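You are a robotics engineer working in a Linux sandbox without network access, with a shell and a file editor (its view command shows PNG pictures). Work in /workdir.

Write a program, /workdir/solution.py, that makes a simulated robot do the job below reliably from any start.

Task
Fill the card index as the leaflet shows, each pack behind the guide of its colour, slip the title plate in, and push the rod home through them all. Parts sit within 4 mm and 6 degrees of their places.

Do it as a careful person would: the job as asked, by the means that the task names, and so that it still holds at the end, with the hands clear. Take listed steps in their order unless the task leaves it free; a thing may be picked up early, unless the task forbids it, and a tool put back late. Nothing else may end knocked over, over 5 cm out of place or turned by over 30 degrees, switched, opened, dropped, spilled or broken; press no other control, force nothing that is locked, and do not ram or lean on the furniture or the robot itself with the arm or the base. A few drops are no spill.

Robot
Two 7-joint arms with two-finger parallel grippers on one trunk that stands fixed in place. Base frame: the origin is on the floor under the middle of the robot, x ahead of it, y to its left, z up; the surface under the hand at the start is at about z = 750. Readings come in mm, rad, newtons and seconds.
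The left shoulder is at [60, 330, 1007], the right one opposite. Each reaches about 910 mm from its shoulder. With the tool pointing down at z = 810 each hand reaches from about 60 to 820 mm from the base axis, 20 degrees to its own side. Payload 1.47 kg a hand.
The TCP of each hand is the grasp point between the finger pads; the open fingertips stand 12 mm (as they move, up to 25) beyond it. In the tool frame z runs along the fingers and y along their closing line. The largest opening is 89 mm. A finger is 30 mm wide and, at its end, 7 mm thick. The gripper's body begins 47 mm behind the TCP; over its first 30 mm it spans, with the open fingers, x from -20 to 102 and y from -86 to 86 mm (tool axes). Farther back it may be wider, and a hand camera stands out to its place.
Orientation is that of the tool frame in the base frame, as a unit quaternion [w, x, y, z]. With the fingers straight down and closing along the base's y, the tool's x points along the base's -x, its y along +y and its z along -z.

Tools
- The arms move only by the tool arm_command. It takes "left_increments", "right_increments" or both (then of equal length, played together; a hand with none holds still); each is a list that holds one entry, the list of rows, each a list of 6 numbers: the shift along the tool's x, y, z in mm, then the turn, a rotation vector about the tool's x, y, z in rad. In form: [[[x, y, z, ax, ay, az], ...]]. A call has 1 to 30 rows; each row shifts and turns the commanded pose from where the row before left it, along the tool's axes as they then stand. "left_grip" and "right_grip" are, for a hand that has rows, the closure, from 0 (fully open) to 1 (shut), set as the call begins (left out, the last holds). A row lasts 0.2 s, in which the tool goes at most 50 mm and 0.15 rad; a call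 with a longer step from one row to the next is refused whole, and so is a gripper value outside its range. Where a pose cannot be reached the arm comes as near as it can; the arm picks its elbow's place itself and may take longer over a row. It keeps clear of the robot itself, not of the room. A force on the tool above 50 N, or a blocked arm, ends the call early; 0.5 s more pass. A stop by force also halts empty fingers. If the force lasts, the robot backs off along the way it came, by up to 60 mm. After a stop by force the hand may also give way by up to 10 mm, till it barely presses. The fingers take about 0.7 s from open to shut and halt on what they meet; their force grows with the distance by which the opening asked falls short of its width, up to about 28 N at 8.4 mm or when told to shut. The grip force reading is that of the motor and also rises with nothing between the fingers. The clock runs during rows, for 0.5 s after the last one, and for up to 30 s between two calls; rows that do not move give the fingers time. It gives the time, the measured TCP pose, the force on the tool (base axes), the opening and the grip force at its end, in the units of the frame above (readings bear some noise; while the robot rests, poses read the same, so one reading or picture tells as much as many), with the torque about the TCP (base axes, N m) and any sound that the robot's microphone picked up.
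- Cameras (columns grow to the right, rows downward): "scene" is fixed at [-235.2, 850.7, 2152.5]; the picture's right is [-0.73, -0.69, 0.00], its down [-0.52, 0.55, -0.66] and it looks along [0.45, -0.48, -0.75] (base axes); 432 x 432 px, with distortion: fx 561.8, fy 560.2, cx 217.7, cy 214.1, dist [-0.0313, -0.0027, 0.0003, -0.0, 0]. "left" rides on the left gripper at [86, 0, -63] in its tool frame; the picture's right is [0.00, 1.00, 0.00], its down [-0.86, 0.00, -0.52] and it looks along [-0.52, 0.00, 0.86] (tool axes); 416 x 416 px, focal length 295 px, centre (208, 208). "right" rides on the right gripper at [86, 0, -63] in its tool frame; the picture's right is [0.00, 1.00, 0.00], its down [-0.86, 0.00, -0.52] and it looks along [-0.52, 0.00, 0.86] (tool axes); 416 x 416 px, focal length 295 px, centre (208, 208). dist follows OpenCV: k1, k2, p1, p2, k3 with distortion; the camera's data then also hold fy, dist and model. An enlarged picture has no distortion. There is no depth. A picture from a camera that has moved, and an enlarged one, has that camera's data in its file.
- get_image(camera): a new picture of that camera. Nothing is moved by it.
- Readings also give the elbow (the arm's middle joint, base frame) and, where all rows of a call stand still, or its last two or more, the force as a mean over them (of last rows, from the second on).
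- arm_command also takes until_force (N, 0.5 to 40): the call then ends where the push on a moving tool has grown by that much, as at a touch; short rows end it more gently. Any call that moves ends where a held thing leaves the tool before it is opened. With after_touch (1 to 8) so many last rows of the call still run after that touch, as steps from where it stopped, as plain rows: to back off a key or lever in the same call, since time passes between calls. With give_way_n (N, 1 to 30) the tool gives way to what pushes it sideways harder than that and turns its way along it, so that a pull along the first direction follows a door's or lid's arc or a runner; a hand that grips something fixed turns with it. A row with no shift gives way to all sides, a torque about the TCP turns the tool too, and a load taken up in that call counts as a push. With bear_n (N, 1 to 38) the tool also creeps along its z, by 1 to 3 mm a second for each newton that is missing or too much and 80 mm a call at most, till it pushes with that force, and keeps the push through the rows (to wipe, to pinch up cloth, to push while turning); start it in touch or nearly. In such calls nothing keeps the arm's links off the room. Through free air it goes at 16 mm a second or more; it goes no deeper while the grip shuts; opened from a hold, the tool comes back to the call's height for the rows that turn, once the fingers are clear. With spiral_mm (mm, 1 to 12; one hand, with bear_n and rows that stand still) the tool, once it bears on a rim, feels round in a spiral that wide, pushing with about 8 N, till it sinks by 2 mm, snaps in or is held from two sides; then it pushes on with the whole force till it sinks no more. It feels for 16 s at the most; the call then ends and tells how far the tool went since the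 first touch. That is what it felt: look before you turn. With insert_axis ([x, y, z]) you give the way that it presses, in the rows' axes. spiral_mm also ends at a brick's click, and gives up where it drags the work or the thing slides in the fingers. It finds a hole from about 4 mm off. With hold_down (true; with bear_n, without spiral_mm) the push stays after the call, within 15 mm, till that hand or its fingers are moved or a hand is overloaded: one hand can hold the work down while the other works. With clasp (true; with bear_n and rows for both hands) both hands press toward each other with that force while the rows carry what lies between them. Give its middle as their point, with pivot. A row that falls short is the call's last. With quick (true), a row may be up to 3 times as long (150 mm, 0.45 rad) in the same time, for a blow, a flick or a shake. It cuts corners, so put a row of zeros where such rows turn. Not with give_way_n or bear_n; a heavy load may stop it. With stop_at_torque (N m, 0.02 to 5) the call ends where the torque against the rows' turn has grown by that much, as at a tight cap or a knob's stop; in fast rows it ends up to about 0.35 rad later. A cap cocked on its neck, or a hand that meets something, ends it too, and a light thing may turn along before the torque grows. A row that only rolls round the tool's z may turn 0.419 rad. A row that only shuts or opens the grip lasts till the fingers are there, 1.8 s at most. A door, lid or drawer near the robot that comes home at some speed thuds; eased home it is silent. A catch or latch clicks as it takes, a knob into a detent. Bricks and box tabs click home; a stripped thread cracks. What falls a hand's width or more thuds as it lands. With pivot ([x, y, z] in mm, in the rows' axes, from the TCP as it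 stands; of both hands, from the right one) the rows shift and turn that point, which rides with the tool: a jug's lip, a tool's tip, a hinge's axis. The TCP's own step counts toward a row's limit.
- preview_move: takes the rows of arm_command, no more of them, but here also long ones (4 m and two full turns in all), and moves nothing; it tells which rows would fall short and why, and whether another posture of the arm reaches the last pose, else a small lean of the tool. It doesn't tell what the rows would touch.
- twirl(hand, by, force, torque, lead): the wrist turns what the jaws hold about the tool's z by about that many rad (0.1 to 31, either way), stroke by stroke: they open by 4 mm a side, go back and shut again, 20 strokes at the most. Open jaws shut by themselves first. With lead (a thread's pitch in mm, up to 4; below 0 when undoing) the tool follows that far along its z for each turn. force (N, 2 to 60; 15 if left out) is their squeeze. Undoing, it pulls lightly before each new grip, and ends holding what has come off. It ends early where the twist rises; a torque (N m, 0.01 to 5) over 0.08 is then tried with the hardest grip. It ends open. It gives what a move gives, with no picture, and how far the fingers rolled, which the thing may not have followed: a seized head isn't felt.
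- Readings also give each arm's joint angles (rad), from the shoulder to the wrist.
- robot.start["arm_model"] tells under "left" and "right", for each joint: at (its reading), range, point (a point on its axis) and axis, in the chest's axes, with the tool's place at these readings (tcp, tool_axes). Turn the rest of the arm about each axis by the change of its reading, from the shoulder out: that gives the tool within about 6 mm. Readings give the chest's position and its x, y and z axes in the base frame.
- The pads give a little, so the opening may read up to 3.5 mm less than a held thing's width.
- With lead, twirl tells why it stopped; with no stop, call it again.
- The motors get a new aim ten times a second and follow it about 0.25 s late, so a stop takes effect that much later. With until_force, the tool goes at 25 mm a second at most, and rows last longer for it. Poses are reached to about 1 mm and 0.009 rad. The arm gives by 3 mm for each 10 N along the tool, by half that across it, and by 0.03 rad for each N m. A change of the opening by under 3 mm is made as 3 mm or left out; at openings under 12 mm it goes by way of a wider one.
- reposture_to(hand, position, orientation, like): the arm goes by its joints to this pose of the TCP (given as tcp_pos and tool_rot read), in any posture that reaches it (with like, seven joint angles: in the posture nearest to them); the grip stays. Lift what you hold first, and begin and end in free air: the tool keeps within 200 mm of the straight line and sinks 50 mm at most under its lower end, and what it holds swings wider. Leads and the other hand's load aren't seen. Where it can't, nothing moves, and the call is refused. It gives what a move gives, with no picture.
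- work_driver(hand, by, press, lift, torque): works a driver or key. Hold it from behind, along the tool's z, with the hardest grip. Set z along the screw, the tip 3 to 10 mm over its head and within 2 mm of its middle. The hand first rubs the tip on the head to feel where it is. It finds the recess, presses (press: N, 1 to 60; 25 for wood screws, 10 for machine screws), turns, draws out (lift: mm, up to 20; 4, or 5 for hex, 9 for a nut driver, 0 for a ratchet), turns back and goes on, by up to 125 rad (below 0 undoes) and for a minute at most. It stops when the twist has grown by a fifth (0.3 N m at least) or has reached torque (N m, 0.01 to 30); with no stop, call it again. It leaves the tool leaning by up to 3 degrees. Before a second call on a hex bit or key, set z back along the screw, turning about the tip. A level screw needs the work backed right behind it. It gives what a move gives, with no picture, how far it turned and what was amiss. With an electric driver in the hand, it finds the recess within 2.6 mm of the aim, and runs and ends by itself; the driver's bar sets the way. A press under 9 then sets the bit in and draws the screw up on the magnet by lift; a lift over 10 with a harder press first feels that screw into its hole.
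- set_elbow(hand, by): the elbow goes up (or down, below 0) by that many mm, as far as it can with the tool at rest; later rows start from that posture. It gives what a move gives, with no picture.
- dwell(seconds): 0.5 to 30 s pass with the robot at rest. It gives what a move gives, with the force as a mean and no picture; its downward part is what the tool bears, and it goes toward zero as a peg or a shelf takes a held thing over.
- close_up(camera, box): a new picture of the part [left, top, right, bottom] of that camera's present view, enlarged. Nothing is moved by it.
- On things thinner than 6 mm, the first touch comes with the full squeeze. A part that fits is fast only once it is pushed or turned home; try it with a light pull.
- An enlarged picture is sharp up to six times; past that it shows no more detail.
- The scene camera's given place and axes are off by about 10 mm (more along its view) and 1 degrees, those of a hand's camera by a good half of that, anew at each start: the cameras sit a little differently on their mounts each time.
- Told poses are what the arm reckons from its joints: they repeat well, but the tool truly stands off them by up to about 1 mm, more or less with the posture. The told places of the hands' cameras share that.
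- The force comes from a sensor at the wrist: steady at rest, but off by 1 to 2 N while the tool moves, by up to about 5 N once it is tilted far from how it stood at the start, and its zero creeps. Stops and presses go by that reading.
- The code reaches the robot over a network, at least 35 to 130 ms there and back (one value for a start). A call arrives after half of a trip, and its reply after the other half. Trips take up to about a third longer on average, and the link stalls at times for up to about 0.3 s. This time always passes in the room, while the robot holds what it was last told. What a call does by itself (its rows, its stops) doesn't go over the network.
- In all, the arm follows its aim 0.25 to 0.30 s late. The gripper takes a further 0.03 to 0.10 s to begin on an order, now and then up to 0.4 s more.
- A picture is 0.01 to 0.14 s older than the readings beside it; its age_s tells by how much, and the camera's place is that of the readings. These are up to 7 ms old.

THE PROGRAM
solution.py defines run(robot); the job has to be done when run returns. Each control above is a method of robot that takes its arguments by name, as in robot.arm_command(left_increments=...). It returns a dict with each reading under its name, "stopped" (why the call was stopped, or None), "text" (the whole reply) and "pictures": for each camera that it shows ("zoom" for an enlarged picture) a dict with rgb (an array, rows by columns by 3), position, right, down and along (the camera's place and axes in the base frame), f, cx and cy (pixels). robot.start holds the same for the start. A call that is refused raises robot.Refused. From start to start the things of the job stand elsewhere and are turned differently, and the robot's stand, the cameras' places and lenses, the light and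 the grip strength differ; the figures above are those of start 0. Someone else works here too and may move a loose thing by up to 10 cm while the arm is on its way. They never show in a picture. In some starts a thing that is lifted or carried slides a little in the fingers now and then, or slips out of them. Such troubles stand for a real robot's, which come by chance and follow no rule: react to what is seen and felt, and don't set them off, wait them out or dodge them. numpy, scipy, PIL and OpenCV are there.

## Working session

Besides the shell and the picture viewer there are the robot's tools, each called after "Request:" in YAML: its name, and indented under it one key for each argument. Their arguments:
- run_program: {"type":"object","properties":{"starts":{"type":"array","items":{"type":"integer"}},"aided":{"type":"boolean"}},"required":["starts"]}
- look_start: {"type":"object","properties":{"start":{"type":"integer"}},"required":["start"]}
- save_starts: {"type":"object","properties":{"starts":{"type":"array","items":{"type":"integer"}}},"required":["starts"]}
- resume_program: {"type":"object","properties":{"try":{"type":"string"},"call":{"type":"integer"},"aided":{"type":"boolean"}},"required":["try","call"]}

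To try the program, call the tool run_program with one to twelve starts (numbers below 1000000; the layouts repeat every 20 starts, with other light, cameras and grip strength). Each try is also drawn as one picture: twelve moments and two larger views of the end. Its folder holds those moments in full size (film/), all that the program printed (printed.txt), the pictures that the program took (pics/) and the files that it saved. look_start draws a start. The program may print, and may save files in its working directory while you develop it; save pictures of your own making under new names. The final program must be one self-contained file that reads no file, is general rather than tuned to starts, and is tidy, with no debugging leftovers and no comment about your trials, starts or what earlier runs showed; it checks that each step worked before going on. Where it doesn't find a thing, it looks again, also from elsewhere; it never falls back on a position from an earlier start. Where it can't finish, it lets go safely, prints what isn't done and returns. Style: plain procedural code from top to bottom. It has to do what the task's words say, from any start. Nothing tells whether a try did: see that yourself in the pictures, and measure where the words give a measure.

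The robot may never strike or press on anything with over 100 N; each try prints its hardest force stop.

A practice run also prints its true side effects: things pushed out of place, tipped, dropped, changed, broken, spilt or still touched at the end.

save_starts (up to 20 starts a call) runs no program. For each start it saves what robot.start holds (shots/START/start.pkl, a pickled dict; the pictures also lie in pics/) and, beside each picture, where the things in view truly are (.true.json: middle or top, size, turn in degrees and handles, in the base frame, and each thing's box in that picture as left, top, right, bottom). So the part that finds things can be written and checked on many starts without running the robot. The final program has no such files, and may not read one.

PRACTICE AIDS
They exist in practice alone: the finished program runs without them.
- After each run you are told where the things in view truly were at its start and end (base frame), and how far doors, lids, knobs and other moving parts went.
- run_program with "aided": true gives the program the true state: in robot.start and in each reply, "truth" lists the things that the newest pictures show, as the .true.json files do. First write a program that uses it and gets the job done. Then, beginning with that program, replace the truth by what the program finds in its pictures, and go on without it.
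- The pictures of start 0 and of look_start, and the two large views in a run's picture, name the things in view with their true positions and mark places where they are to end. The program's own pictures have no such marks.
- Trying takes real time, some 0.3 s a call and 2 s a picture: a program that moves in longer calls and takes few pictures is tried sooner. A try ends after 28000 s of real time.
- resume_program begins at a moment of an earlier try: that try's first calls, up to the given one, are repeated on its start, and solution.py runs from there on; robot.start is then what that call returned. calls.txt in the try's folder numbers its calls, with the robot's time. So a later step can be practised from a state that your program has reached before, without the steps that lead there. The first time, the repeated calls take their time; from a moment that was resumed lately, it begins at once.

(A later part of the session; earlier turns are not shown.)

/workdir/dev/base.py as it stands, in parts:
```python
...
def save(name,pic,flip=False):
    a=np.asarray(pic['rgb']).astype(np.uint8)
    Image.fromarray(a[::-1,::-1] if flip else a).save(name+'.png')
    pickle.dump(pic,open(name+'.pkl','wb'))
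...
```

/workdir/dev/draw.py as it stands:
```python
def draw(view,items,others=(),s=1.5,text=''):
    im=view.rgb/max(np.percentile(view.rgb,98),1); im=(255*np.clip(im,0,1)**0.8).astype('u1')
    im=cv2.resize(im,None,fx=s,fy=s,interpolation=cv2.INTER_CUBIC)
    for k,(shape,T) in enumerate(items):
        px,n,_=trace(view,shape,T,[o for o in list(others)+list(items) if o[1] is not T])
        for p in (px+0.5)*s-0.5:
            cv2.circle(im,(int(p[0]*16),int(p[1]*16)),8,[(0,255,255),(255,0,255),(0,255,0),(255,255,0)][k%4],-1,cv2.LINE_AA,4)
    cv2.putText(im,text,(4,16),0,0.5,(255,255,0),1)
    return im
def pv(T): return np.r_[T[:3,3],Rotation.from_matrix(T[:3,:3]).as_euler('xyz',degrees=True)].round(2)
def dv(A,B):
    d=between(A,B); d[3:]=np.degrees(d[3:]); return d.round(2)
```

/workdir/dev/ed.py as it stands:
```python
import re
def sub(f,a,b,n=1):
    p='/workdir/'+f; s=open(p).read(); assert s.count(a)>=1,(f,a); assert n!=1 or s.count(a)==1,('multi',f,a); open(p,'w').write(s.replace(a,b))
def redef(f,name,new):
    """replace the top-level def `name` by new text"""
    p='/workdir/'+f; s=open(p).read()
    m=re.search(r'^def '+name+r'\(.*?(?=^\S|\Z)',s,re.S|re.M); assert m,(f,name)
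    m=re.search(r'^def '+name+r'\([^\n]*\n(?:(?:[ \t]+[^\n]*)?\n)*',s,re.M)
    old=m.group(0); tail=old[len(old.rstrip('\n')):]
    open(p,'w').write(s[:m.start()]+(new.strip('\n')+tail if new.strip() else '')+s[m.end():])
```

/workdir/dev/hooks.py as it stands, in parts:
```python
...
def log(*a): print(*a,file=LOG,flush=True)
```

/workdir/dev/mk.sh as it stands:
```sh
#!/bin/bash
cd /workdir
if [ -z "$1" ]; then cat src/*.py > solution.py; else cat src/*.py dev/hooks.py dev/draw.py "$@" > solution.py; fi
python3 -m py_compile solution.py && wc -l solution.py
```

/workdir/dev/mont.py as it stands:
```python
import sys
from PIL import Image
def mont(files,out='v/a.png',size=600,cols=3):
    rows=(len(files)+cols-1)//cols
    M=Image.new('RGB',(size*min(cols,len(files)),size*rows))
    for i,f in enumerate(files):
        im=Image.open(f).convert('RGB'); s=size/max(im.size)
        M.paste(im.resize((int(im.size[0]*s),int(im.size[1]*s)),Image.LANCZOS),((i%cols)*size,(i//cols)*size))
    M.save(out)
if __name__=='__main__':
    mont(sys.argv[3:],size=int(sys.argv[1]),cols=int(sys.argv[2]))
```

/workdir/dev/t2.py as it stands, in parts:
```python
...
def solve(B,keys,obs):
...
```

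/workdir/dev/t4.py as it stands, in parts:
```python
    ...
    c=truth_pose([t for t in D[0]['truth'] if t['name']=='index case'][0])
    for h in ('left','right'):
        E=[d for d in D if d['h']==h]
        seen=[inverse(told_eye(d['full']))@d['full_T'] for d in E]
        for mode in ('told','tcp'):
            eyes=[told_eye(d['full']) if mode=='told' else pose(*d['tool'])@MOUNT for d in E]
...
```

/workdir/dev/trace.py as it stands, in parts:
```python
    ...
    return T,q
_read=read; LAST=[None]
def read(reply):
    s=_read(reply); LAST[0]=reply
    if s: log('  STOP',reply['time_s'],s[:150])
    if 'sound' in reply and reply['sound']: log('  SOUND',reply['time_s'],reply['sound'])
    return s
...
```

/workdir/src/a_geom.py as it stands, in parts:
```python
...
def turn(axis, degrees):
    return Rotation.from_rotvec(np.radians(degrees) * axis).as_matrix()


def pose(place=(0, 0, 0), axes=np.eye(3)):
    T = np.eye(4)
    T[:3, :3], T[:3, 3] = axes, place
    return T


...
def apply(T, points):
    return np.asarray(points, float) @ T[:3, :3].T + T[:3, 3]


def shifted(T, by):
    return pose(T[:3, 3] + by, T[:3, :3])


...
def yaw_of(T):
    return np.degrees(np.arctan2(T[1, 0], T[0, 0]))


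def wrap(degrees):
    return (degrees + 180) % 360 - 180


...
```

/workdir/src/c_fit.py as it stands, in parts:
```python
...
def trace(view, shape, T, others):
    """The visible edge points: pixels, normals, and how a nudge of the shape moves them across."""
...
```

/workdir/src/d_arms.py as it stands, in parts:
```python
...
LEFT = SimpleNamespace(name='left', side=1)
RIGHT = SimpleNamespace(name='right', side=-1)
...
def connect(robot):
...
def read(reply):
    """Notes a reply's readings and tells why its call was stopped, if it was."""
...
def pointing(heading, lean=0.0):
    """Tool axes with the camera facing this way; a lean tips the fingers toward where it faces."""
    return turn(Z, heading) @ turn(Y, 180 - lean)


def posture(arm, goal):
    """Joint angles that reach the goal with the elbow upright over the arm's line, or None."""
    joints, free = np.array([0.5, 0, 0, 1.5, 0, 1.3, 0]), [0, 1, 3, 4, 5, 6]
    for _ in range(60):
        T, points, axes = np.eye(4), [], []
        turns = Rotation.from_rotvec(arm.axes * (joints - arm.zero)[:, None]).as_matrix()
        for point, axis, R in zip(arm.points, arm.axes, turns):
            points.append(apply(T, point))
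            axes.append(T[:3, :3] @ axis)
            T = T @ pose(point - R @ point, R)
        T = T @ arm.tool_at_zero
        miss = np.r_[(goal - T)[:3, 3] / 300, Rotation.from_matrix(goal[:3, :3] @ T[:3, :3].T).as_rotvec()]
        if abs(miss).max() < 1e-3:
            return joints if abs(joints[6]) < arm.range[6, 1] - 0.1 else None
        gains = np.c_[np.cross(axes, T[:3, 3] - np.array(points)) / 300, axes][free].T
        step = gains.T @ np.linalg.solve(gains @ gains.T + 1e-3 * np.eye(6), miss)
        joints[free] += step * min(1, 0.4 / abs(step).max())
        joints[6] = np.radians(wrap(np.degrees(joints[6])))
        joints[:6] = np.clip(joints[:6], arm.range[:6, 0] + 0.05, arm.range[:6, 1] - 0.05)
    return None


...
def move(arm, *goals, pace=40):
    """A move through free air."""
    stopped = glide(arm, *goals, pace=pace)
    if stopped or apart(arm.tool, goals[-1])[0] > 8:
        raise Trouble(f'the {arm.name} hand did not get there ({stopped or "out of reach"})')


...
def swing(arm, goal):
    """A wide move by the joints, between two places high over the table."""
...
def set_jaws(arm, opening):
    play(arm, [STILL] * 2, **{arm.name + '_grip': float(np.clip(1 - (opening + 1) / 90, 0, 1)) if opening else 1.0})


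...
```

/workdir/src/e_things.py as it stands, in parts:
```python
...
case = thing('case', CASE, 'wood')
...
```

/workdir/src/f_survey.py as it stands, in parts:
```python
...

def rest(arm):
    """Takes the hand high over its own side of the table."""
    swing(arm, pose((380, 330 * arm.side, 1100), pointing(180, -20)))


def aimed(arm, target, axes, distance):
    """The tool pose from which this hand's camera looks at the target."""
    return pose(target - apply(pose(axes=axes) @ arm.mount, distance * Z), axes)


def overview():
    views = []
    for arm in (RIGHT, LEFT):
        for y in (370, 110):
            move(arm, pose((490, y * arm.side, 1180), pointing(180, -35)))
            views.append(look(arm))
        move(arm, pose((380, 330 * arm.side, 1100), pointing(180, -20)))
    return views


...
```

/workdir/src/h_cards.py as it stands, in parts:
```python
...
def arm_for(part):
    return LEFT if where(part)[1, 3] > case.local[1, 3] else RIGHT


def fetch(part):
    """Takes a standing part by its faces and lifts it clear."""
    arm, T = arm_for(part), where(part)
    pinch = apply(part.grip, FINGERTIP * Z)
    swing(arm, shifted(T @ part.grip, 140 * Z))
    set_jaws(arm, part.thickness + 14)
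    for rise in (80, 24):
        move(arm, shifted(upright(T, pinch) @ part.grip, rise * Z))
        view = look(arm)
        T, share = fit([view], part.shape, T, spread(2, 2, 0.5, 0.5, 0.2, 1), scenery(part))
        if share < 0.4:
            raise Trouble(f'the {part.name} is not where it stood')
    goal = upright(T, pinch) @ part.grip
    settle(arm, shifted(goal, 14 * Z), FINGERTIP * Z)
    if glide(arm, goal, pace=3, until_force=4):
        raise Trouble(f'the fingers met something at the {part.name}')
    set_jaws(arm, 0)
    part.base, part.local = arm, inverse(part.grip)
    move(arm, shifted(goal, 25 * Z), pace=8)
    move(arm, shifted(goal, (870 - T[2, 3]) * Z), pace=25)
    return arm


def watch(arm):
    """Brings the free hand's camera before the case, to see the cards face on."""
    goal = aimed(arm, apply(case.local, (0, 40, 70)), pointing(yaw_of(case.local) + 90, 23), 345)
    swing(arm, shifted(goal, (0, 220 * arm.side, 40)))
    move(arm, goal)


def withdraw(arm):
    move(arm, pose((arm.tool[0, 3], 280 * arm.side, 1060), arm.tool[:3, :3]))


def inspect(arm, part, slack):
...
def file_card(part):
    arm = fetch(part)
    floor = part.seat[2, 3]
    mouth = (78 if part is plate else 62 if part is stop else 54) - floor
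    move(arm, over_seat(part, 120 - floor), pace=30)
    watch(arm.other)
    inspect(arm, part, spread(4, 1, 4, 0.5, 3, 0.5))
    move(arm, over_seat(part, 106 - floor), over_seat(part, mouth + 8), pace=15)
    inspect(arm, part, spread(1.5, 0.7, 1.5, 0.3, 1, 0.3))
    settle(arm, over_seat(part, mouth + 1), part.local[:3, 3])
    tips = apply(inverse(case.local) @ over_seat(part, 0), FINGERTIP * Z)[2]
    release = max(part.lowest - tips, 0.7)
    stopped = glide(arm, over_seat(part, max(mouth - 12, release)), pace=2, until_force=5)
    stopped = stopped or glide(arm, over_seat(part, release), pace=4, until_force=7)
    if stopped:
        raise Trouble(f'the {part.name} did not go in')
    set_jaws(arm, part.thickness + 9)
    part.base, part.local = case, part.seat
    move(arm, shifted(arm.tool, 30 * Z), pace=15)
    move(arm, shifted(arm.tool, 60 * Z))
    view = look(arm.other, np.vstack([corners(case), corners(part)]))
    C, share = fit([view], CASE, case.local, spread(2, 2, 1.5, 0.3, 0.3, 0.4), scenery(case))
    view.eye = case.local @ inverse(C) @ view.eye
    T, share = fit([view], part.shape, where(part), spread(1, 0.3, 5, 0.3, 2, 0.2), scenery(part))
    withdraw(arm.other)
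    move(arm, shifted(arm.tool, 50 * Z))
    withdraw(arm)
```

```bash
cd /workdir && ls runs/015_start22/film | tail -3 && python3 dev/mont.py 700 2 $(ls runs/015_start22/film/* | tail -2) && cat > dev/t6.py <<'E'
exec(open('/workdir/dev/lib.py').read())
st=pickle.load(open('/workdir/shots/0/start.pkl','rb'))
connect(SimpleNamespace(start=st))
def chain(arm,joints):
    T=np.eye(4); P=[]
    for point,axis,a in zip(arm.points,arm.axes,joints-arm.zero):
        R=Rotation.from_rotvec(axis*a).as_matrix(); P.append(apply(T,point)); T=T@pose(point-R@point,R)
    return np.array(P)
if __name__=='__main__':
  print(chain(RIGHT,RIGHT.joints))
  for x in (242,300,400):
    for y in (32,-60,-188):
        q=posture(RIGHT,pose((x,y,1000),pointing(0,23)))
        print(x,y,q,None if q is None else chain(RIGHT,q)[3].round())
E
python3 dev/t6.py
```

```text
09_97s.png
10_109s.png
11_120s.png
[[  60.03 -329.98 1007.  ]
 [  60.03 -329.98 1007.  ]
 [  27.23 -493.07 1248.17]
 [  71.04 -472.3  1268.18]
 [ 353.88 -264.16 1268.93]
 [ 353.88 -264.16 1268.93]
 [ 410.57 -213.35 1172.08]]
242 32 [ 1.3  -0.33  0.    2.34 -0.45  1.06 -1.64] [  48. -374. 1301.]
242 -60 [ 1.21 -0.67  0.    2.6  -0.42  1.1  -1.75] [  11. -461. 1270.]
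242 -188 [ 0.98 -1.21  0.    2.85 -0.35  1.29 -2.09] [ -82. -543. 1159.]
300 32 [ 1.15 -0.26  0.    2.29 -0.44  0.99 -1.77] [  49. -354. 1304.]
300 -60 [ 1.03 -0.57  0.    2.55 -0.41  0.99 -1.91] [   1. -427. 1282.]
300 -188 [ 0.73 -1.02  0.    2.81 -0.3   1.07 -2.31] [-106. -477. 1205.]
400 32 [ 0.93 -0.1   0.    2.15 -0.42  0.89 -1.98] [  74. -311. 1304.]
400 -60 [ 0.78 -0.34  0.    2.39 -0.38  0.84 -2.14] [  26. -364. 1301.]
400 -188 [ 0.48 -0.64  0.    2.64 -0.25  0.8  -2.52] [ -58. -392. 1273.]
```

View /workdir/v/a.png

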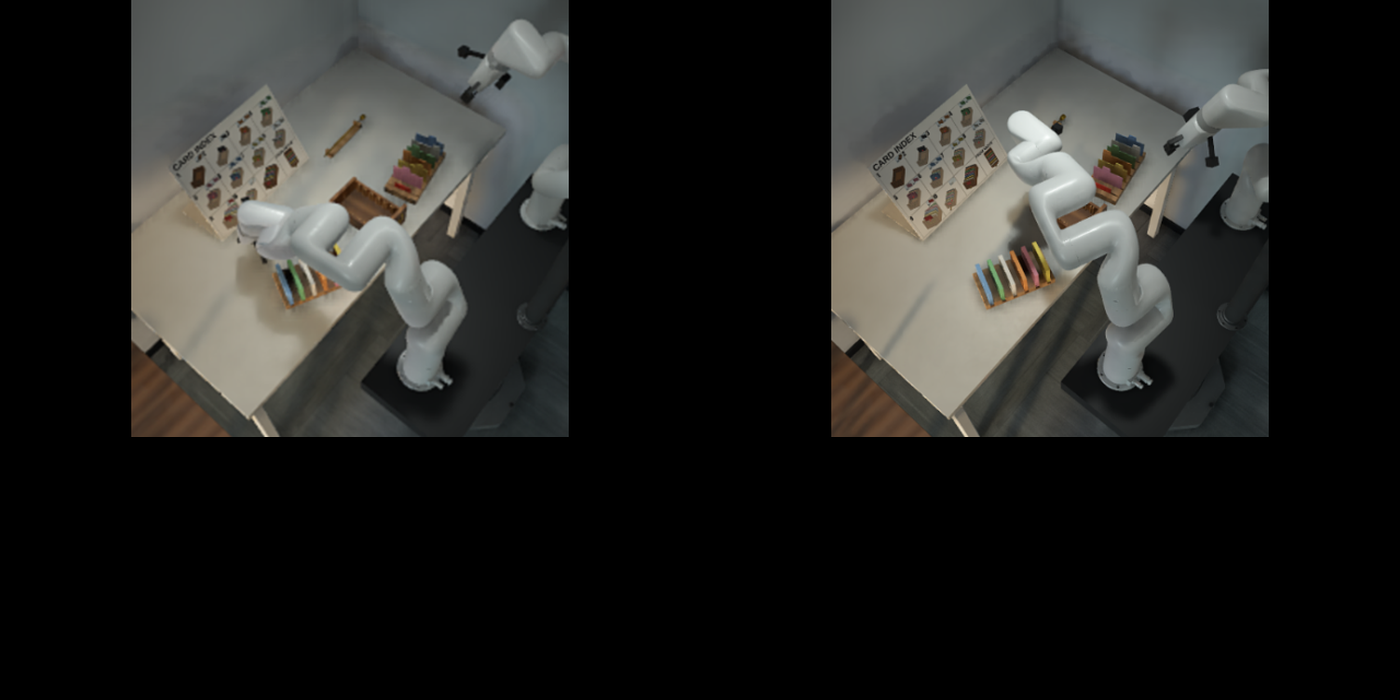

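```bash
cd /workdir && python3 - <<'E'
exec(open('/workdir/dev/ed.py').read())
sub('src/d_arms.py','''            return joints if abs(joints[6]) < arm.range[6, 1] - 0.1 else None''',
'''            tucked_in = arm.side * (points[3][1] - points[0][1]) < 110
            return joints if tucked_in and abs(joints[6]) < arm.range[6, 1] - 0.1 else None''')
sub('src/f_survey.py','''    swing(arm, pose((380, 330 * arm.side, 1100), pointing(180, -20)))''','''    swing(arm, aside(arm, pointing(180, -10)))''')
sub('src/f_survey.py','''        move(arm, pose((380, 330 * arm.side, 1100), pointing(180, -20)))''','''        move(arm, aside(arm, pointing(180, -10)))''')
sub('src/f_survey.py','''def rest(arm):
    """Takes the hand high over its own side of the table."""
''','''def aside(arm, axes):
    """A pose high over the arm's own side of the table."""
    return pose((450, 280 * arm.side, 1100), axes)


def rest(arm):
''')
redef('src/h_cards.py','watch','''
def watch_pose(arm, waiting=False):
    """Where the free hand's camera sees the cards face on, or where it waits next to that."""
    goal = aimed(arm, apply(case.local, (0, 40, 70)), pointing(yaw_of(case.local) + 90, 23), 345)
    return shifted(goal, (20, 120 * arm.side, 70)) if waiting else goal


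def stand_by(arm):
    goal = watch_pose(arm, waiting=True)
    swing(arm, aside(arm, goal[:3, :3]))
    set_jaws(arm, 89)
    move(arm, goal)
''')
redef('src/h_cards.py','withdraw','''
def withdraw(arm):
    move(arm, aside(arm, arm.aim[:3, :3]))
''')
sub('src/h_cards.py','''    arm = fetch(part)
''','''    stand_by(arm_for(part).other)
    arm = fetch(part)
''')
sub('src/h_cards.py',"    watch(arm.other)\n","    move(arm.other, watch_pose(arm.other))\n")
sub('src/h_cards.py','''    withdraw(arm.other)
    move(arm, shifted(arm.tool, 50 * Z))
    withdraw(arm)
''','''    move(arm.other, watch_pose(arm.other, waiting=True))
    move(arm, shifted(arm.aim, 50 * Z))
    withdraw(arm)
    withdraw(arm.other)
''')
sub('src/h_cards.py','shifted(arm.tool,','shifted(arm.aim,',0)
sub('dev/trace.py',"    if 'sound' in","""    for h in ('left','right'):
        e=reply.get(h+'_elbow')
        if e is not None and abs(e[1])>ELB[h]+5 and reply['time_s']>12: ELB[h]=abs(e[1]); log('  ELBOW',h,e,reply['time_s'])
    if 'sound' in""")
sub('dev/trace.py',"_read=read;","ELB={'left':400,'right':400}\n_read=read;")
E
dev/mk.sh dev/trace.py dev/proto.py
```

```text
881 solution.py
```

Request:
run_program:
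  starts: [22]
  aided: true

```text
start 22: the program ran to its end; ended at 96 s after 65 calls; force stops 0; side effects: none; picture: runs/016_start22/film.png
truly, at the start (base frame, mm): index case middle [568.0, 66.0, 794.0], turned 117.0 degrees; index pack middle [473.0, 331.0, 795.0], turned -26.0 degrees; tab guide middle [477.0, -264.0, 805.0], turned 10.0 degrees; index pack middle [424.0, 234.0, 795.0], turned -26.0 degrees; tab guide middle [461.0, -169.0, 805.0], turned 10.0 degrees; index pack middle [505.0, 395.0, 795.0], turned -26.0 degrees; tab guide middle [482.0, -295.0, 805.0], turned 10.0 degrees; index pack middle [440.0, 266.0, 795.0], turned -26.0 degrees; tab guide middle [456.0, -137.0, 805.0], turned 10.0 degrees; index pack middle [489.0, 363.0, 795.0], turned -26.0 degrees; tab guide middle [472.0, -232.0, 805.0], turned 10.0 degrees; index pack middle [457.0, 299.0, 795.0], turned -26.0 degrees; tab guide middle [466.0, -201.0, 805.0], turned 10.0 degrees; back stop middle [663.0, 343.0, 785.0], turned -29.0 degrees; title plate middle [450.0, -106.0, 778.0], turned 10.0 degrees; brass rod middle [750.0, -167.0, 770.0], turned 3.0 degrees
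truly, at the end (base frame, mm): index case middle [483.0, 32.0, 794.0], turned -90.0 degrees; index pack middle [473.0, 331.0, 795.0], turned -26.0 degrees; tab guide middle [477.0, -264.0, 805.0], turned 10.0 degrees; index pack middle [424.0, 234.0, 795.0], turned -26.0 degrees; tab guide middle [461.0, -169.0, 805.0], turned 10.0 degrees; index pack middle [505.0, 395.0, 795.0], turned -26.0 degrees; tab guide middle [482.0, -295.0, 805.0], turned 10.0 degrees; index pack middle [440.0, 266.0, 795.0], turned -26.0 degrees; tab guide middle [456.0, -137.0, 805.0], turned 10.0 degrees; index pack middle [489.0, 363.0, 795.0], turned -26.0 degrees; tab guide middle [472.0, -232.0, 805.0], turned 10.0 degrees; index pack middle [457.0, 299.0, 795.0], turned -26.0 degrees; tab guide middle [466.0, -201.0, 805.0], turned 10.0 degrees; back stop middle [663.0, 343.0, 785.0], turned -29.0 degrees; title plate middle [450.0, -106.0, 778.0], turned 10.0 degrees; brass rod middle [750.0, -167.0, 770.0], turned 3.0 degrees
TROUBLE out of the right arm's reach
```

```bash
cd /workdir && sed -n '/== back/,$p' runs/016_start22/log.txt | sed 's/  */ /g; s/ at \[.*//' | cut -c1-170 | head -80
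```

```text
== back stop 96.3
TROUBLE out of the right arm's reach
```

```bash
cd /workdir && python3 - <<'E'
exec(open('/workdir/dev/ed.py').read())
redef('src/d_arms.py','posture','''
def solve_joints(arm, goal, twist):
    """Joint angles that reach the goal with this twist of the upper arm, and the elbow's place."""
    joints, free = np.array([0.5, 0, twist, 1.5, 0, 1.3, 0]), [0, 1, 3, 4, 5, 6]
    for _ in range(50):
        T, points, axes = np.eye(4), [], []
        turns = Rotation.from_rotvec(arm.axes * (joints - arm.zero)[:, None]).as_matrix()
        for point, axis, R in zip(arm.points, arm.axes, turns):
            points.append(apply(T, point))
            axes.append(T[:3, :3] @ axis)
            T = T @ pose(point - R @ point, R)
        T = T @ arm.tool_at_zero
        miss = np.r_[(goal - T)[:3, 3] / 300, Rotation.from_matrix(goal[:3, :3] @ T[:3, :3].T).as_rotvec()]
        if abs(miss).max() < 1e-3:
            return joints, points[3]
        gains = np.c_[np.cross(axes, T[:3, 3] - np.array(points)) / 300, axes][free].T
        step = gains.T @ np.linalg.solve(gains @ gains.T + 1e-3 * np.eye(6), miss)
        joints[free] += step * min(1, 0.4 / abs(step).max())
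        joints[6] = np.radians(wrap(np.degrees(joints[6])))
        joints[:6] = np.clip(joints[:6], arm.range[:6, 0] + 0.05, arm.range[:6, 1] - 0.05)
    return None, None


def posture(arm, goal):
    """Joint angles for the goal that keep the elbow tucked in and the wrist off its stop, or None."""
    for twist in (0, 0.3, 0.6):
        joints, elbow = solve_joints(arm, goal, twist)
        if joints is None:
            return None
        if arm.side * (elbow[1] - arm.points[0, 1]) < 70 and abs(joints[6]) < arm.range[6, 1] - 0.15:
            return joints
    return None
''')
redef('src/h_cards.py','stand_by','''
def stand_by(arm):
    swing(arm, watch_pose(arm, waiting=True))
    set_jaws(arm, 89)
''')
sub('src/h_cards.py','''    stand_by(arm_for(part).other)
''','')
sub('src/h_cards.py','''    set_jaws(arm, part.thickness + 14)
''','''    stand_by(arm.other)
    set_jaws(arm, part.thickness + 14)
''')
sub('src/h_cards.py','''    withdraw(arm.other)
''','')
E
cat > dev/t6.py <<'E'
exec(open('/workdir/dev/lib.py').read())
st=pickle.load(open('/workdir/shots/0/start.pkl','rb'))
connect(SimpleNamespace(start=st))
for x in (380,450,520):
  for y in (-60,60):
    for yaw in (-100,-80):
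        case.local=pose((x,y,750),turn(Z,yaw))
        print(x,y,yaw,[posture(a,watch_pose(a,w)) for a in (LEFT,RIGHT) for w in (True,)],[posture(a,watch_pose(a)) is not None for a in (LEFT,RIGHT)],watch_pose(LEFT)[:3,3])
E
python3 dev/t6.py; dev/mk.sh dev/trace.py dev/proto.py
```

```text
380 -60 -100 [array([ 0.16, -1.02,  0.6 ,  2.5 ,  0.36,  1.2 , -2.78]), array([-0.1 , -1.26,  0.6 ,  2.54,  0.42,  1.4 , -2.74])] [True, True] [246.36 -36.44 997.8 ]
380 -60 -80 [array([ 0.81, -0.54,  0.3 ,  2.3 , -0.24,  1.24, -1.82]), None] [True, True] [246.36 -83.56 997.8 ]
380 60 -100 [None, array([ 0.81, -0.54,  0.3 ,  2.3 , -0.24,  1.24, -1.82])] [True, True] [246.36  83.56 997.8 ]
380 60 -80 [array([-0.1 , -1.26,  0.6 ,  2.54,  0.42,  1.4 , -2.73]), array([ 0.16, -1.02,  0.6 ,  2.5 ,  0.36,  1.2 , -2.78])] [True, True] [246.36  36.44 997.8 ]
450 -60 -100 [array([ 0.47, -0.67,  0.3 ,  2.43, -0.03,  1.01, -2.56]), array([ 0.35, -0.8 ,  0.3 ,  2.49, -0.07,  1.13, -2.35])] [True, True] [316.36 -36.44 997.8 ]
450 -60 -80 [array([ 1.01, -0.4 ,  0.  ,  2.22, -0.4 ,  1.19, -1.83]), array([-0.65, -1.32,  0.6 ,  2.54,  0.79,  1.47,  2.67])] [True, True] [316.36 -83.56 997.8 ]
450 60 -100 [array([-0.65, -1.32,  0.6 ,  2.54,  0.78,  1.46,  2.67]), array([ 1.01, -0.4 ,  0.  ,  2.22, -0.4 ,  1.19, -1.83])] [True, True] [316.36  83.56 997.8 ]
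450 60 -80 [array([ 0.35, -0.8 ,  0.3 ,  2.49, -0.07,  1.13, -2.35]), array([ 0.47, -0.67,  0.3 ,  2.44, -0.03,  1.01, -2.56])] [True, True] [316.36  36.44 997.8 ]
520 -60 -100 [array([ 0.71, -0.45,  0.  ,  2.31, -0.25,  0.95, -2.5 ]), array([ 0.61, -0.55,  0.  ,  2.37, -0.32,  1.06, -2.24])] [True, True] [386.36 -36.44 997.8 ]
520 -60 -80 [array([ 0.86, -0.26,  0.  ,  2.11, -0.38,  1.11, -1.97]), array([ 0.39, -0.7 ,  0.  ,  2.49, -0.1 ,  0.96, -2.88])] [True, True] [386.36 -83.56 997.8 ]
520 60 -100 [array([ 0.4 , -0.69,  0.  ,  2.49, -0.1 ,  0.96, -2.88]), array([ 0.86, -0.26,  0.  ,  2.11, -0.38,  1.11, -1.97])] [True, True] [386.36  83.56 997.8 ]
520 60 -80 [array([ 0.61, -0.55,  0.  ,  2.37, -0.32,  1.06, -2.24]), array([ 0.71, -0.46,  0.  ,  2.31, -0.25,  0.95, -2.5 ])] [True, True] [386.36  36.44 997.8 ]
888 solution.py
```

```bash
cd /workdir && python3 - <<'E'
exec(open('/workdir/dev/ed.py').read())
redef('src/h_cards.py','watch_pose','''
def watch_pose(arm):
    """Where the free hand's camera, between the arms, sees the cards face on."""
    target = apply(case.local, (0, 40, 70))
    return aimed(arm, target, pointing(np.degrees(np.arctan2(target[1], 280)), 23), 345)


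def waiting_pose(arm):
    return pose((watch_pose(arm)[0, 3] + 10, 100 * arm.side, 1070), pointing(10 * arm.side, 15))
''')
sub('src/h_cards.py','watch_pose(arm, waiting=True)','waiting_pose(arm)')
sub('src/h_cards.py','watch_pose(arm.other, waiting=True)','waiting_pose(arm.other)')
sub('dev/t6.py',"[posture(a,watch_pose(a,w)) for a in (LEFT,RIGHT) for w in (True,)],[posture(a,watch_pose(a)) is not None for a in (LEFT,RIGHT)]","posture(LEFT,waiting_pose(LEFT)),posture(LEFT,watch_pose(LEFT))")
sub('dev/t6.py',"(-60,60)","(-120,120)"); sub('dev/t6.py',"(-100,-80)","(-90,)")
E
python3 dev/t6.py; dev/mk.sh dev/trace.py dev/proto.py
```

```text
380 -120 -90 [ 0.09 -0.9   0.6   2.37  0.29  1.37 -2.46] [ 1.21 -0.35  0.    2.41 -0.39  0.84 -2.12] [258.51 -50.79 997.8 ]
380 120 -90 [ 0.09 -0.9   0.6   2.37  0.29  1.37 -2.46] [ 0.85 -0.5   0.3   2.45 -0.28  1.17 -1.51] [258.51  50.79 997.8 ]
450 -120 -90 [ 0.43 -0.56  0.3   2.29 -0.04  1.22 -2.25] [ 1.04 -0.25  0.    2.33 -0.34  0.76 -2.29] [328.51 -50.79 997.8 ]
450 120 -90 [ 0.43 -0.56  0.3   2.29 -0.04  1.22 -2.25] [ 1.02 -0.36  0.    2.36 -0.44  1.11 -1.53] [328.51  50.79 997.8 ]
520 -120 -90 [ 0.68 -0.35  0.    2.16 -0.21  1.17 -2.22] [ 0.9  -0.12  0.    2.21 -0.29  0.72 -2.46] [398.51 -50.79 997.8 ]
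520 120 -90 [ 0.68 -0.35  0.    2.16 -0.21  1.17 -2.22] [ 0.86 -0.22  0.    2.25 -0.45  1.03 -1.66] [398.51  50.79 997.8 ]
892 solution.py
```

Request:
run_program:
  starts: [22]
  aided: true

```text
start 22: the program ran to its end; ended at 827 s after 613 calls; force stops 0; side effects: index label is still touched; picture: runs/017_start22/film.png
truly, at the start (base frame, mm): index case middle [568.0, 66.0, 794.0], turned 117.0 degrees; index pack middle [473.0, 331.0, 795.0], turned -26.0 degrees; tab guide middle [477.0, -264.0, 805.0], turned 10.0 degrees; index pack middle [424.0, 234.0, 795.0], turned -26.0 degrees; tab guide middle [461.0, -169.0, 805.0], turned 10.0 degrees; index pack middle [505.0, 395.0, 795.0], turned -26.0 degrees; tab guide middle [482.0, -295.0, 805.0], turned 10.0 degrees; index pack middle [440.0, 266.0, 795.0], turned -26.0 degrees; tab guide middle [456.0, -137.0, 805.0], turned 10.0 degrees; index pack middle [489.0, 363.0, 795.0], turned -26.0 degrees; tab guide middle [472.0, -232.0, 805.0], turned 10.0 degrees; index pack middle [457.0, 299.0, 795.0], turned -26.0 degrees; tab guide middle [466.0, -201.0, 805.0], turned 10.0 degrees; back stop middle [663.0, 343.0, 785.0], turned -29.0 degrees; title plate middle [450.0, -106.0, 778.0], turned 10.0 degrees; brass rod middle [750.0, -167.0, 770.0], turned 3.0 degrees
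truly, at the end (base frame, mm): index case middle [484.0, 33.0, 794.0], turned -90.0 degrees; index pack middle [414.0, 32.0, 795.0], turned -90.0 degrees; tab guide middle [400.0, 32.0, 805.0], turned -90.0 degrees; index pack middle [442.0, 32.0, 795.0], turned -90.0 degrees; tab guide middle [428.0, 32.0, 805.0], turned -90.0 degrees; index pack middle [470.0, 33.0, 795.0], turned -90.0 degrees; tab guide middle [456.0, 33.0, 805.0], turned -90.0 degrees; index pack middle [498.0, 33.0, 795.0], turned -90.0 degrees; tab guide middle [484.0, 33.0, 805.0], turned -90.0 degrees; index pack middle [526.0, 32.0, 795.0], turned -90.0 degrees; tab guide middle [512.0, 34.0, 805.0], turned -90.0 degrees; index pack middle [555.0, 33.0, 795.0], turned -90.0 degrees; tab guide middle [541.0, 33.0, 805.0], turned -90.0 degrees; back stop middle [574.0, 33.0, 793.0], turned -90.0 degrees; title plate middle [381.0, 32.0, 858.0], turned -90.0 degrees; brass rod middle [750.0, -167.0, 770.0], turned 3.0 degrees
TROUBLE the right hand did not get there (out of reach)
```

```bash
cd /workdir && sed -n '/== back/,$p' runs/017_start22/log.txt | sed 's/  */ /g; s/ at \[.*//' | cut -c1-170 | head -70
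```

```text
== back stop 99.3
 jaws 105.8 right 89 88.7 0.0 F [0. 0. 0.2]
 jaws 107.0 left 28.0 28.3 0.1 F [-0.5 -0.2 0.5]
 fit 013 back stop l 0.84 d [ 0.14 -0.6 -0.06 0.04 0.03 -0.22]
 fit 014 back stop l 0.8 d [-0.9 -0.02 -0.36 0. -0.01 0.04]
 settle left 2.7 [ 0.53 0.13 -0.21] 0.12 F [-0.5 -0.1 0.8] w 28.3 j3 0.019
 glide 116.2 left {'pace': 3, 'until_force': 4} miss [ 0.36 0.14 0.02 0.03 -0.06 0.02] F [-0.4 -0.1 0.9] w 28.3 False
 jaws 117.5 left 0 14.1 28.4 F [-0.1 0.1 1. ]
 fit 015 case l 0.76 d [-0.5 -0.59 -0.5 0.09 0.05 -0.21]
 fit 016 case r 0.68 d [ 0.15 1.25 -0.98 -0.15 -0.05 0.05]
 fit 017 back stop lr 0.63 d [ 1.04 -0.05 1.64 0.56 0.21 0.1 ]
 fit 018 case l 0.76 d [ 0.53 -0.15 0.11 0.05 0.01 0.13]
 fit 019 case r 0.66 d [-0.2 1.2 -0.71 0.05 -0.01 0.01]
 fit 020 back stop lr 0.66 d [-0.11 0.02 -1.09 0.04 -0.03 -0.03]
 settle left 6.4 [-0.35 -0.81 -0.45] 0.35 F [-0.6 -0.8 0.1] w 14.1 j3 0.314
 glide 140.7 left {'pace': 2, 'until_force': 5} miss [-0.14 0.57 -0.25 0.14 -0.03 0.31] F [-1. -0.6 -0.2] w 14.1 False
 glide 143.7 left {'pace': 4, 'until_force': 7} miss [-0.29 0.26 0.22 0.3 -0.11 -0.16] F [-1. -0.8 0. ] w 14.1 False
 jaws 144.9 left 23.0 23.6 0.0 F [-1. -0.8 0.7]
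 fit 021 case r 0.67 d [-0.25 0.98 -0.67 -0. -0.03 -0.03]
 fit 022 back stop r 0.77 d [ 0.26 0.05 -0.8 -0.06 -0.21 -0.01]
== orange pack 154.1
 jaws 158.1 right 89 88.7 0.0 F [-0.1 0.1 0.4]
 jaws 159.1 left 26.0 26.4 0.1 F [-0.4 0. 0.4]
 fit 023 pack l 0.83 d [-0.17 -1.05 0.05 0.02 -0.04 -0.3 ]
 fit 024 pack l 0.78 d [-0.49 -0.02 0.35 0.1 0.01 -0.06]
 settle left 1.1 [ 0.16 0.07 -0.3 ] 0.27 F [0.2 0. 0.5] w 26.4 j3 0.014
 glide 166.7 left {'pace': 3, 'until_force': 4} miss [ 0.4 0.05 0.1 0.22 -0.05 0.13] F [ 0. -0.1 0.5] w 26.4 False
 jaws 167.9 left 0 12.0 28.0 F [-0.1 -0.3 0.7]
 fit 025 case l 0.75 d [-0.11 -0.47 -0.33 -0. -0.11 -0.02]
 fit 026 case r 0.67 d [-0.34 2.31 -0.31 -0.04 0.05 -0.1 ]
 fit 027 pack lr 0.77 d [ 0.52 -0.27 0.44 0.31 -0.09 -0.1 ]
 fit 028 case l 0.7 d [ 0.12 0.46 0.04 0.06 -0.09 -0.02]
 fit 029 case r 0.67 d [-0.35 1.72 -0.32 -0.05 0.15 -0.05]
 fit 030 pack lr 0.74 d [ 0.22 0.08 -0.78 0.01 -0.36 0.05]
 settle left 3.1 [-0.18 -0.06 -0.6 ] 0.24 F [-0.1 -0.2 -0.2] w 12.0 j3 0.246
 glide 187.5 left {'pace': 2, 'until_force': 5} miss [-0.01 -0.06 -0.1 -0.09 0.05 -0.22] F [-0.3 -0.1 -0.4] w 12.0 False
 glide 189.7 left {'pace': 4, 'until_force': 7} miss [-0.11 0.14 0.05 -0.09 0.04 0.27] F [ 0. -0.3 -0.5] w 12.0 False
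 jaws 190.9 left 21.0 21.7 0.1 F [-0.1 -0.3 0.2]
 fit 031 case r 0.68 d [-0.32 1.53 -0.2 -0.07 0.15 -0.08]
 fit 032 pack r 0.65 d [-0.45 -0.04 0.6 -0.13 0.02 -0. ]
== orange guide 200.0
 jaws 207.2 left 89 88.7 0.0 F [-0.2 0.3 0.5]
 jaws 208.8 right 16.4 16.7 0.1 F [-0.4 -0.1 0.7]
 fit 033 orange guide r 0.68 d [ 1.08 0.41 0.01 0.14 0. -0.51]
 fit 034 orange guide r 0.68 d [ 0.59 0.13 0.04 -0.05 -0.01 -0.23]
 settle right 5.9 [-0.03 0.16 0.64] 0.29 F [-0.2 0. 0.5] w 16.7 j3 0.059
 glide 221.2 right {'pace': 3, 'until_force': 4} miss [ 0.02 0.03 -0.24 0.24 -0.1 -0.14] F [-0.1 -0.1 0.7] w 16.7 False
 jaws 223.1 right 0 2.5 24.3 F [-0.1 -0.3 0.6]
 fit 035 case r 0.75 d [-0.56 0.06 -0.43 0.02 0.01 -0.16]
 fit 036 case l 0.73 d [ 0.38 0.46 -0.15 -0.32 0.01 0.27]
 fit 037 orange guide rl 0.65 d [ 0.06 0.49 0.02 0.67 -0.5 -0.21]
 fit 038 case r 0.74 d [-0.36 0.34 -0.24 0.03 -0.06 -0.03]
 fit 039 case l 0.73 d [ 0.82 -0.15 0.25 -0.34 0.08 0.29]
 fit 040 orange guide rl 0.67 d [-0.53 0.15 -0.2 0.14 0.13 -0.16]
 settle right 6.2 [-0.21 0.27 -0.15] 0.17 F [-0.4 -0.1 0.5] w 2.5 j3 0.01
 glide 246.2 right {'pace': 2, 'until_force': 5} miss [-0.25 -0.01 0.82 -0. 0.05 -0.17] F [-0.3 0.1 0.3] w 2.5 False
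 glide 248.8 right {'pace': 4, 'until_force': 7} miss [-0.46 -0.1 -0.38 0.08 -0.03 -0.17] F [-0.3 0.1 1. ] w 2.5 False
 jaws 250.1 right 11.4 12.0 0.1 F [-0.4 0.1 0.6]
 fit 041 case l 0.75 d [ 0.79 -0.33 0.32 -0.35 0.1 0.3 ]
 fit 042 orange guide l 0.54 d [ 0.35 0.05 -0.07 -0.03 -0.43 -0. ]
== green pack 259.0
 jaws 269.2 right 89 88.3 0.1 F [-0.4 0.1 0.4]
 jaws 270.8 left 26.0 26.8 0.1 F [-0.4 -0.2 0.6]
 fit 043 pack l 0.8 d [ 0.49 -1.05 0.15 0.08 -0.03 -0.17]
 fit 044 pack l 0.76 d [-0.23 -0.28 0.28 -0.11 -0.05 -0.25]
 settle left 2.7 [-0.07 -0.16 0.58] 0.32 F [-0.1 0.1 0.9] w 26.8 j3 0.016
 glide 280.1 left {'pace': 3, 'until_force': 4} miss [ 0.61 -0.23 -0.68 0.2 -0.16 -0.3 ] F [-0.2 0. 0.7] w 26.8 False
 jaws 281.5 left 0 12.0 27.8 F [0. 0.2 1. ]
 fit 045 case l 0.76 d [ 1.22 -0.54 0.5 0.06 -0.05 0.16]
 fit 046 case r 0.69 d [-0.13 1.89 -0.38 -0.21 0.13 -0.11]
```

```bash
cd /workdir && sed -n '/== grey guide/,$p' runs/017_start22/log.txt | sed 's/  */ /g' | cut -c1-170; grep -c MOVED runs/017_start22/log.txt; grep -E "ELBOW|STOP|SOUND|MOVED" runs/017_start22/log.txt; cat > dev/show.py <<'E'
import sys,glob
from PIL import Image
run=sys.argv[1]; ims=[Image.open(f'/workdir/runs/{run}/f{int(n):03d}.jpg') if n.isdigit() else Image.open(sorted(glob.glob(f'/workdir/runs/{run}/film/*'))[int(n[1:]) if len(n)>1 else -1]).resize((624,624)) for n in sys.argv[2:]]
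x=y=0; M=Image.new('RGB',(1872,624*4))
for im in ims:
    if x+im.size[0]>1872: x=0;y+=624
    M.paste(im,(x,y)); x+=im.size[0]
M.crop((0,0,1872 if y else x,y+624)).save('/workdir/v/a.png')
E
ls runs/017_start22/*.jpg | tail -1
```

```text
== grey guide 744.8
 jaws 751.6 left 89 88.7 0.2 F [-0.3 0.6 0.9]
 jaws 753.5 right 16.4 16.7 0.1 F [0.1 0.2 0.5]
 fit 133 grey guide r 0.78 d [ 1.35 -0.11 -0.04 0.06 0.01 -1.09] at [ 478.47 -263.9 757.96 0.06 0.01 8.91]
 fit 134 grey guide r 0.79 d [-0.67 0.17 -0.06 -0.03 -0.02 -0.21] at [ 477.78 -263.83 757.9 0.03 -0. 8.7 ]
 settle right 2.7 [ 0.09 0.36 -0.19] 0.31 F [0. 0.2 0.6] w 16.7 j3 0.024
 glide 762.7 right {'pace': 3, 'until_force': 4} miss [-0.49 -0.13 -0.31 -0.02 0.23 0.21] F [-0.1 0.1 0.9] w 16.7 False
 jaws 764.1 right 0 2.5 24.3 F [-0.2 0.1 0.8]
 fit 135 case r 0.69 d [ 0.81 0.96 0.33 0.11 -0.01 -0.02] at [381.61 31.57 750.01 0.42 -0.27 -90.04]
 fit 136 case l 0.78 d [-0.78 -0.79 -0.29 -0.23 0.08 -0.01] at [380.81 32.35 749.71 0.19 -0.19 -90.06]
 fit 137 grey guide rl 0.68 d [ 0.23 0.19 -0.25 0.72 0.16 -0.16] at [399.4 31.87 868.25 0.89 0.16 -90. ]
 fit 138 case r 0.74 d [-0.46 -0.54 -0.07 -0.09 -0.03 -0.04] at [381.06 32.04 749.93 0.33 -0.29 -90.08]
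 fit 139 case l 0.76 d [-0.3 -0.35 -0.18 -0.26 0.19 0.09] at [380.71 32.34 749.75 0.06 -0.11 -89.99]
 fit 140 grey guide rl 0.65 d [-0.12 0.1 -0.34 0.16 -0.23 -0.14] at [401.58 31.19 811.72 0.07 -0.23 -90.14]
 settle right 2.9 [-0.08 -0.12 -0.01] 0.25 F [0. 0.3 0.5] w 2.5 j3 0.508
 glide 783.9 right {'pace': 2, 'until_force': 5} miss [-0.01 0.28 -0.33 -0.25 -0.25 0.06] F [-0.1 0.4 0.7] w 2.5 False
 glide 786.6 right {'pace': 4, 'until_force': 7} miss [-0.41 -0.12 -0.24 -0.25 -0.25 0.06] F [0. 0.3 0.2] w 2.5 False
 jaws 787.8 right 11.4 12.0 0.1 F [-0.1 0.2 0.7]
 fit 141 case l 0.78 d [-0.39 -0.35 -0.18 -0.31 0.19 0.08] at [380.71 32.43 749.75 0.02 -0.1 -90. ]
 fit 142 grey guide l 0.72 d [-0.15 0. 1.06 -0.04 0.22 -0.01] at [400.81 32.21 759.11 0.29 -0.07 -90.09]
== title plate 797.1
 jaws 801.2 left 89 88.7 0.1 F [-0.3 0.7 0.8]
 jaws 802.5 right 16.0 16.7 0.0 F [0.1 0. 0.3]
 fit 143 title plate r 0.65 d [ 2.33 -0.1 -0.05 -0.59 0.01 -1.2 ] at [ 451.65 -106.16 757.95 -0.59 0.01 8.8 ]
 fit 144 title plate r 0.65 d [-0. 0.17 -0.01 -0.15 -0.01 0.12] at [ 451.62 -105.99 757.94 -0.74 -0. 8.91]
 settle right 1.2 [ 0.25 -0.19 0.46] 0.23 F [0.1 0. 0.7] w 16.7 j3 0.194
 glide 810.1 right {'pace': 3, 'until_force': 4} miss [ 0.41 0.25 -0.36 0.02 -0.23 -0.03] F [-0.1 0.1 0.6] w 16.7 False
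 jaws 811.3 right 0 2.5 24.7 F [0. 0.7 0.6]
 fit 145 case r 0.63 d [-0.8 0.12 0.02 -0.07 -0.01 0.24] at [381.18 32.84 749.95 0.25 -0.3 -89.85]
 fit 146 case l 0.8 d [ 0.23 -1.16 -0.17 -0.37 0.19 -0.09] at [380.03 32.61 749.77 -0.11 -0.12 -89.94]
 fit 147 title plate rl 0.63 d [-0.45 -0.41 0.38 0.35 -0.52 -0.24] at [378.64 32.89 871.29 0.19 -0.03 -90.08]
 fit 148 case r 0.69 d [ 0.08 -0.28 0.22 -0.02 -0.07 -0.1 ] at [380.9 32.76 750.17 0.23 -0.37 -89.94]
 fit 149 case l 0.79 d [ 0.18 -0.86 -0.51 -0.3 0.26 0. ] at [380.04 32.58 749.66 -0.07 -0.11 -89.94]
 fit 150 title plate rl 0.65 d [ 0.23 0.14 -0.05 0.16 -0.02 0.04] at [380.51 32.59 838.33 0.28 -0.13 -90.03]
TROUBLE the right hand did not get there (out of reach)
1
  MOVED case [660.1  112.64 750.61   0.12   0.13 116.92] [740.66 118.22 750.     0.     0.   117.  ]
runs/017_start22/f150.jpg
```

```bash
cd /workdir && python3 dev/show.py 017_start22 140 142 150 F; tail -5 runs/017_start22/calls.txt
```

```text
609 824.6 s dwell
610 824.7 s get_image
611 825.8 s dwell
612 825.9 s close_up
613 827.2 s arm_command
```

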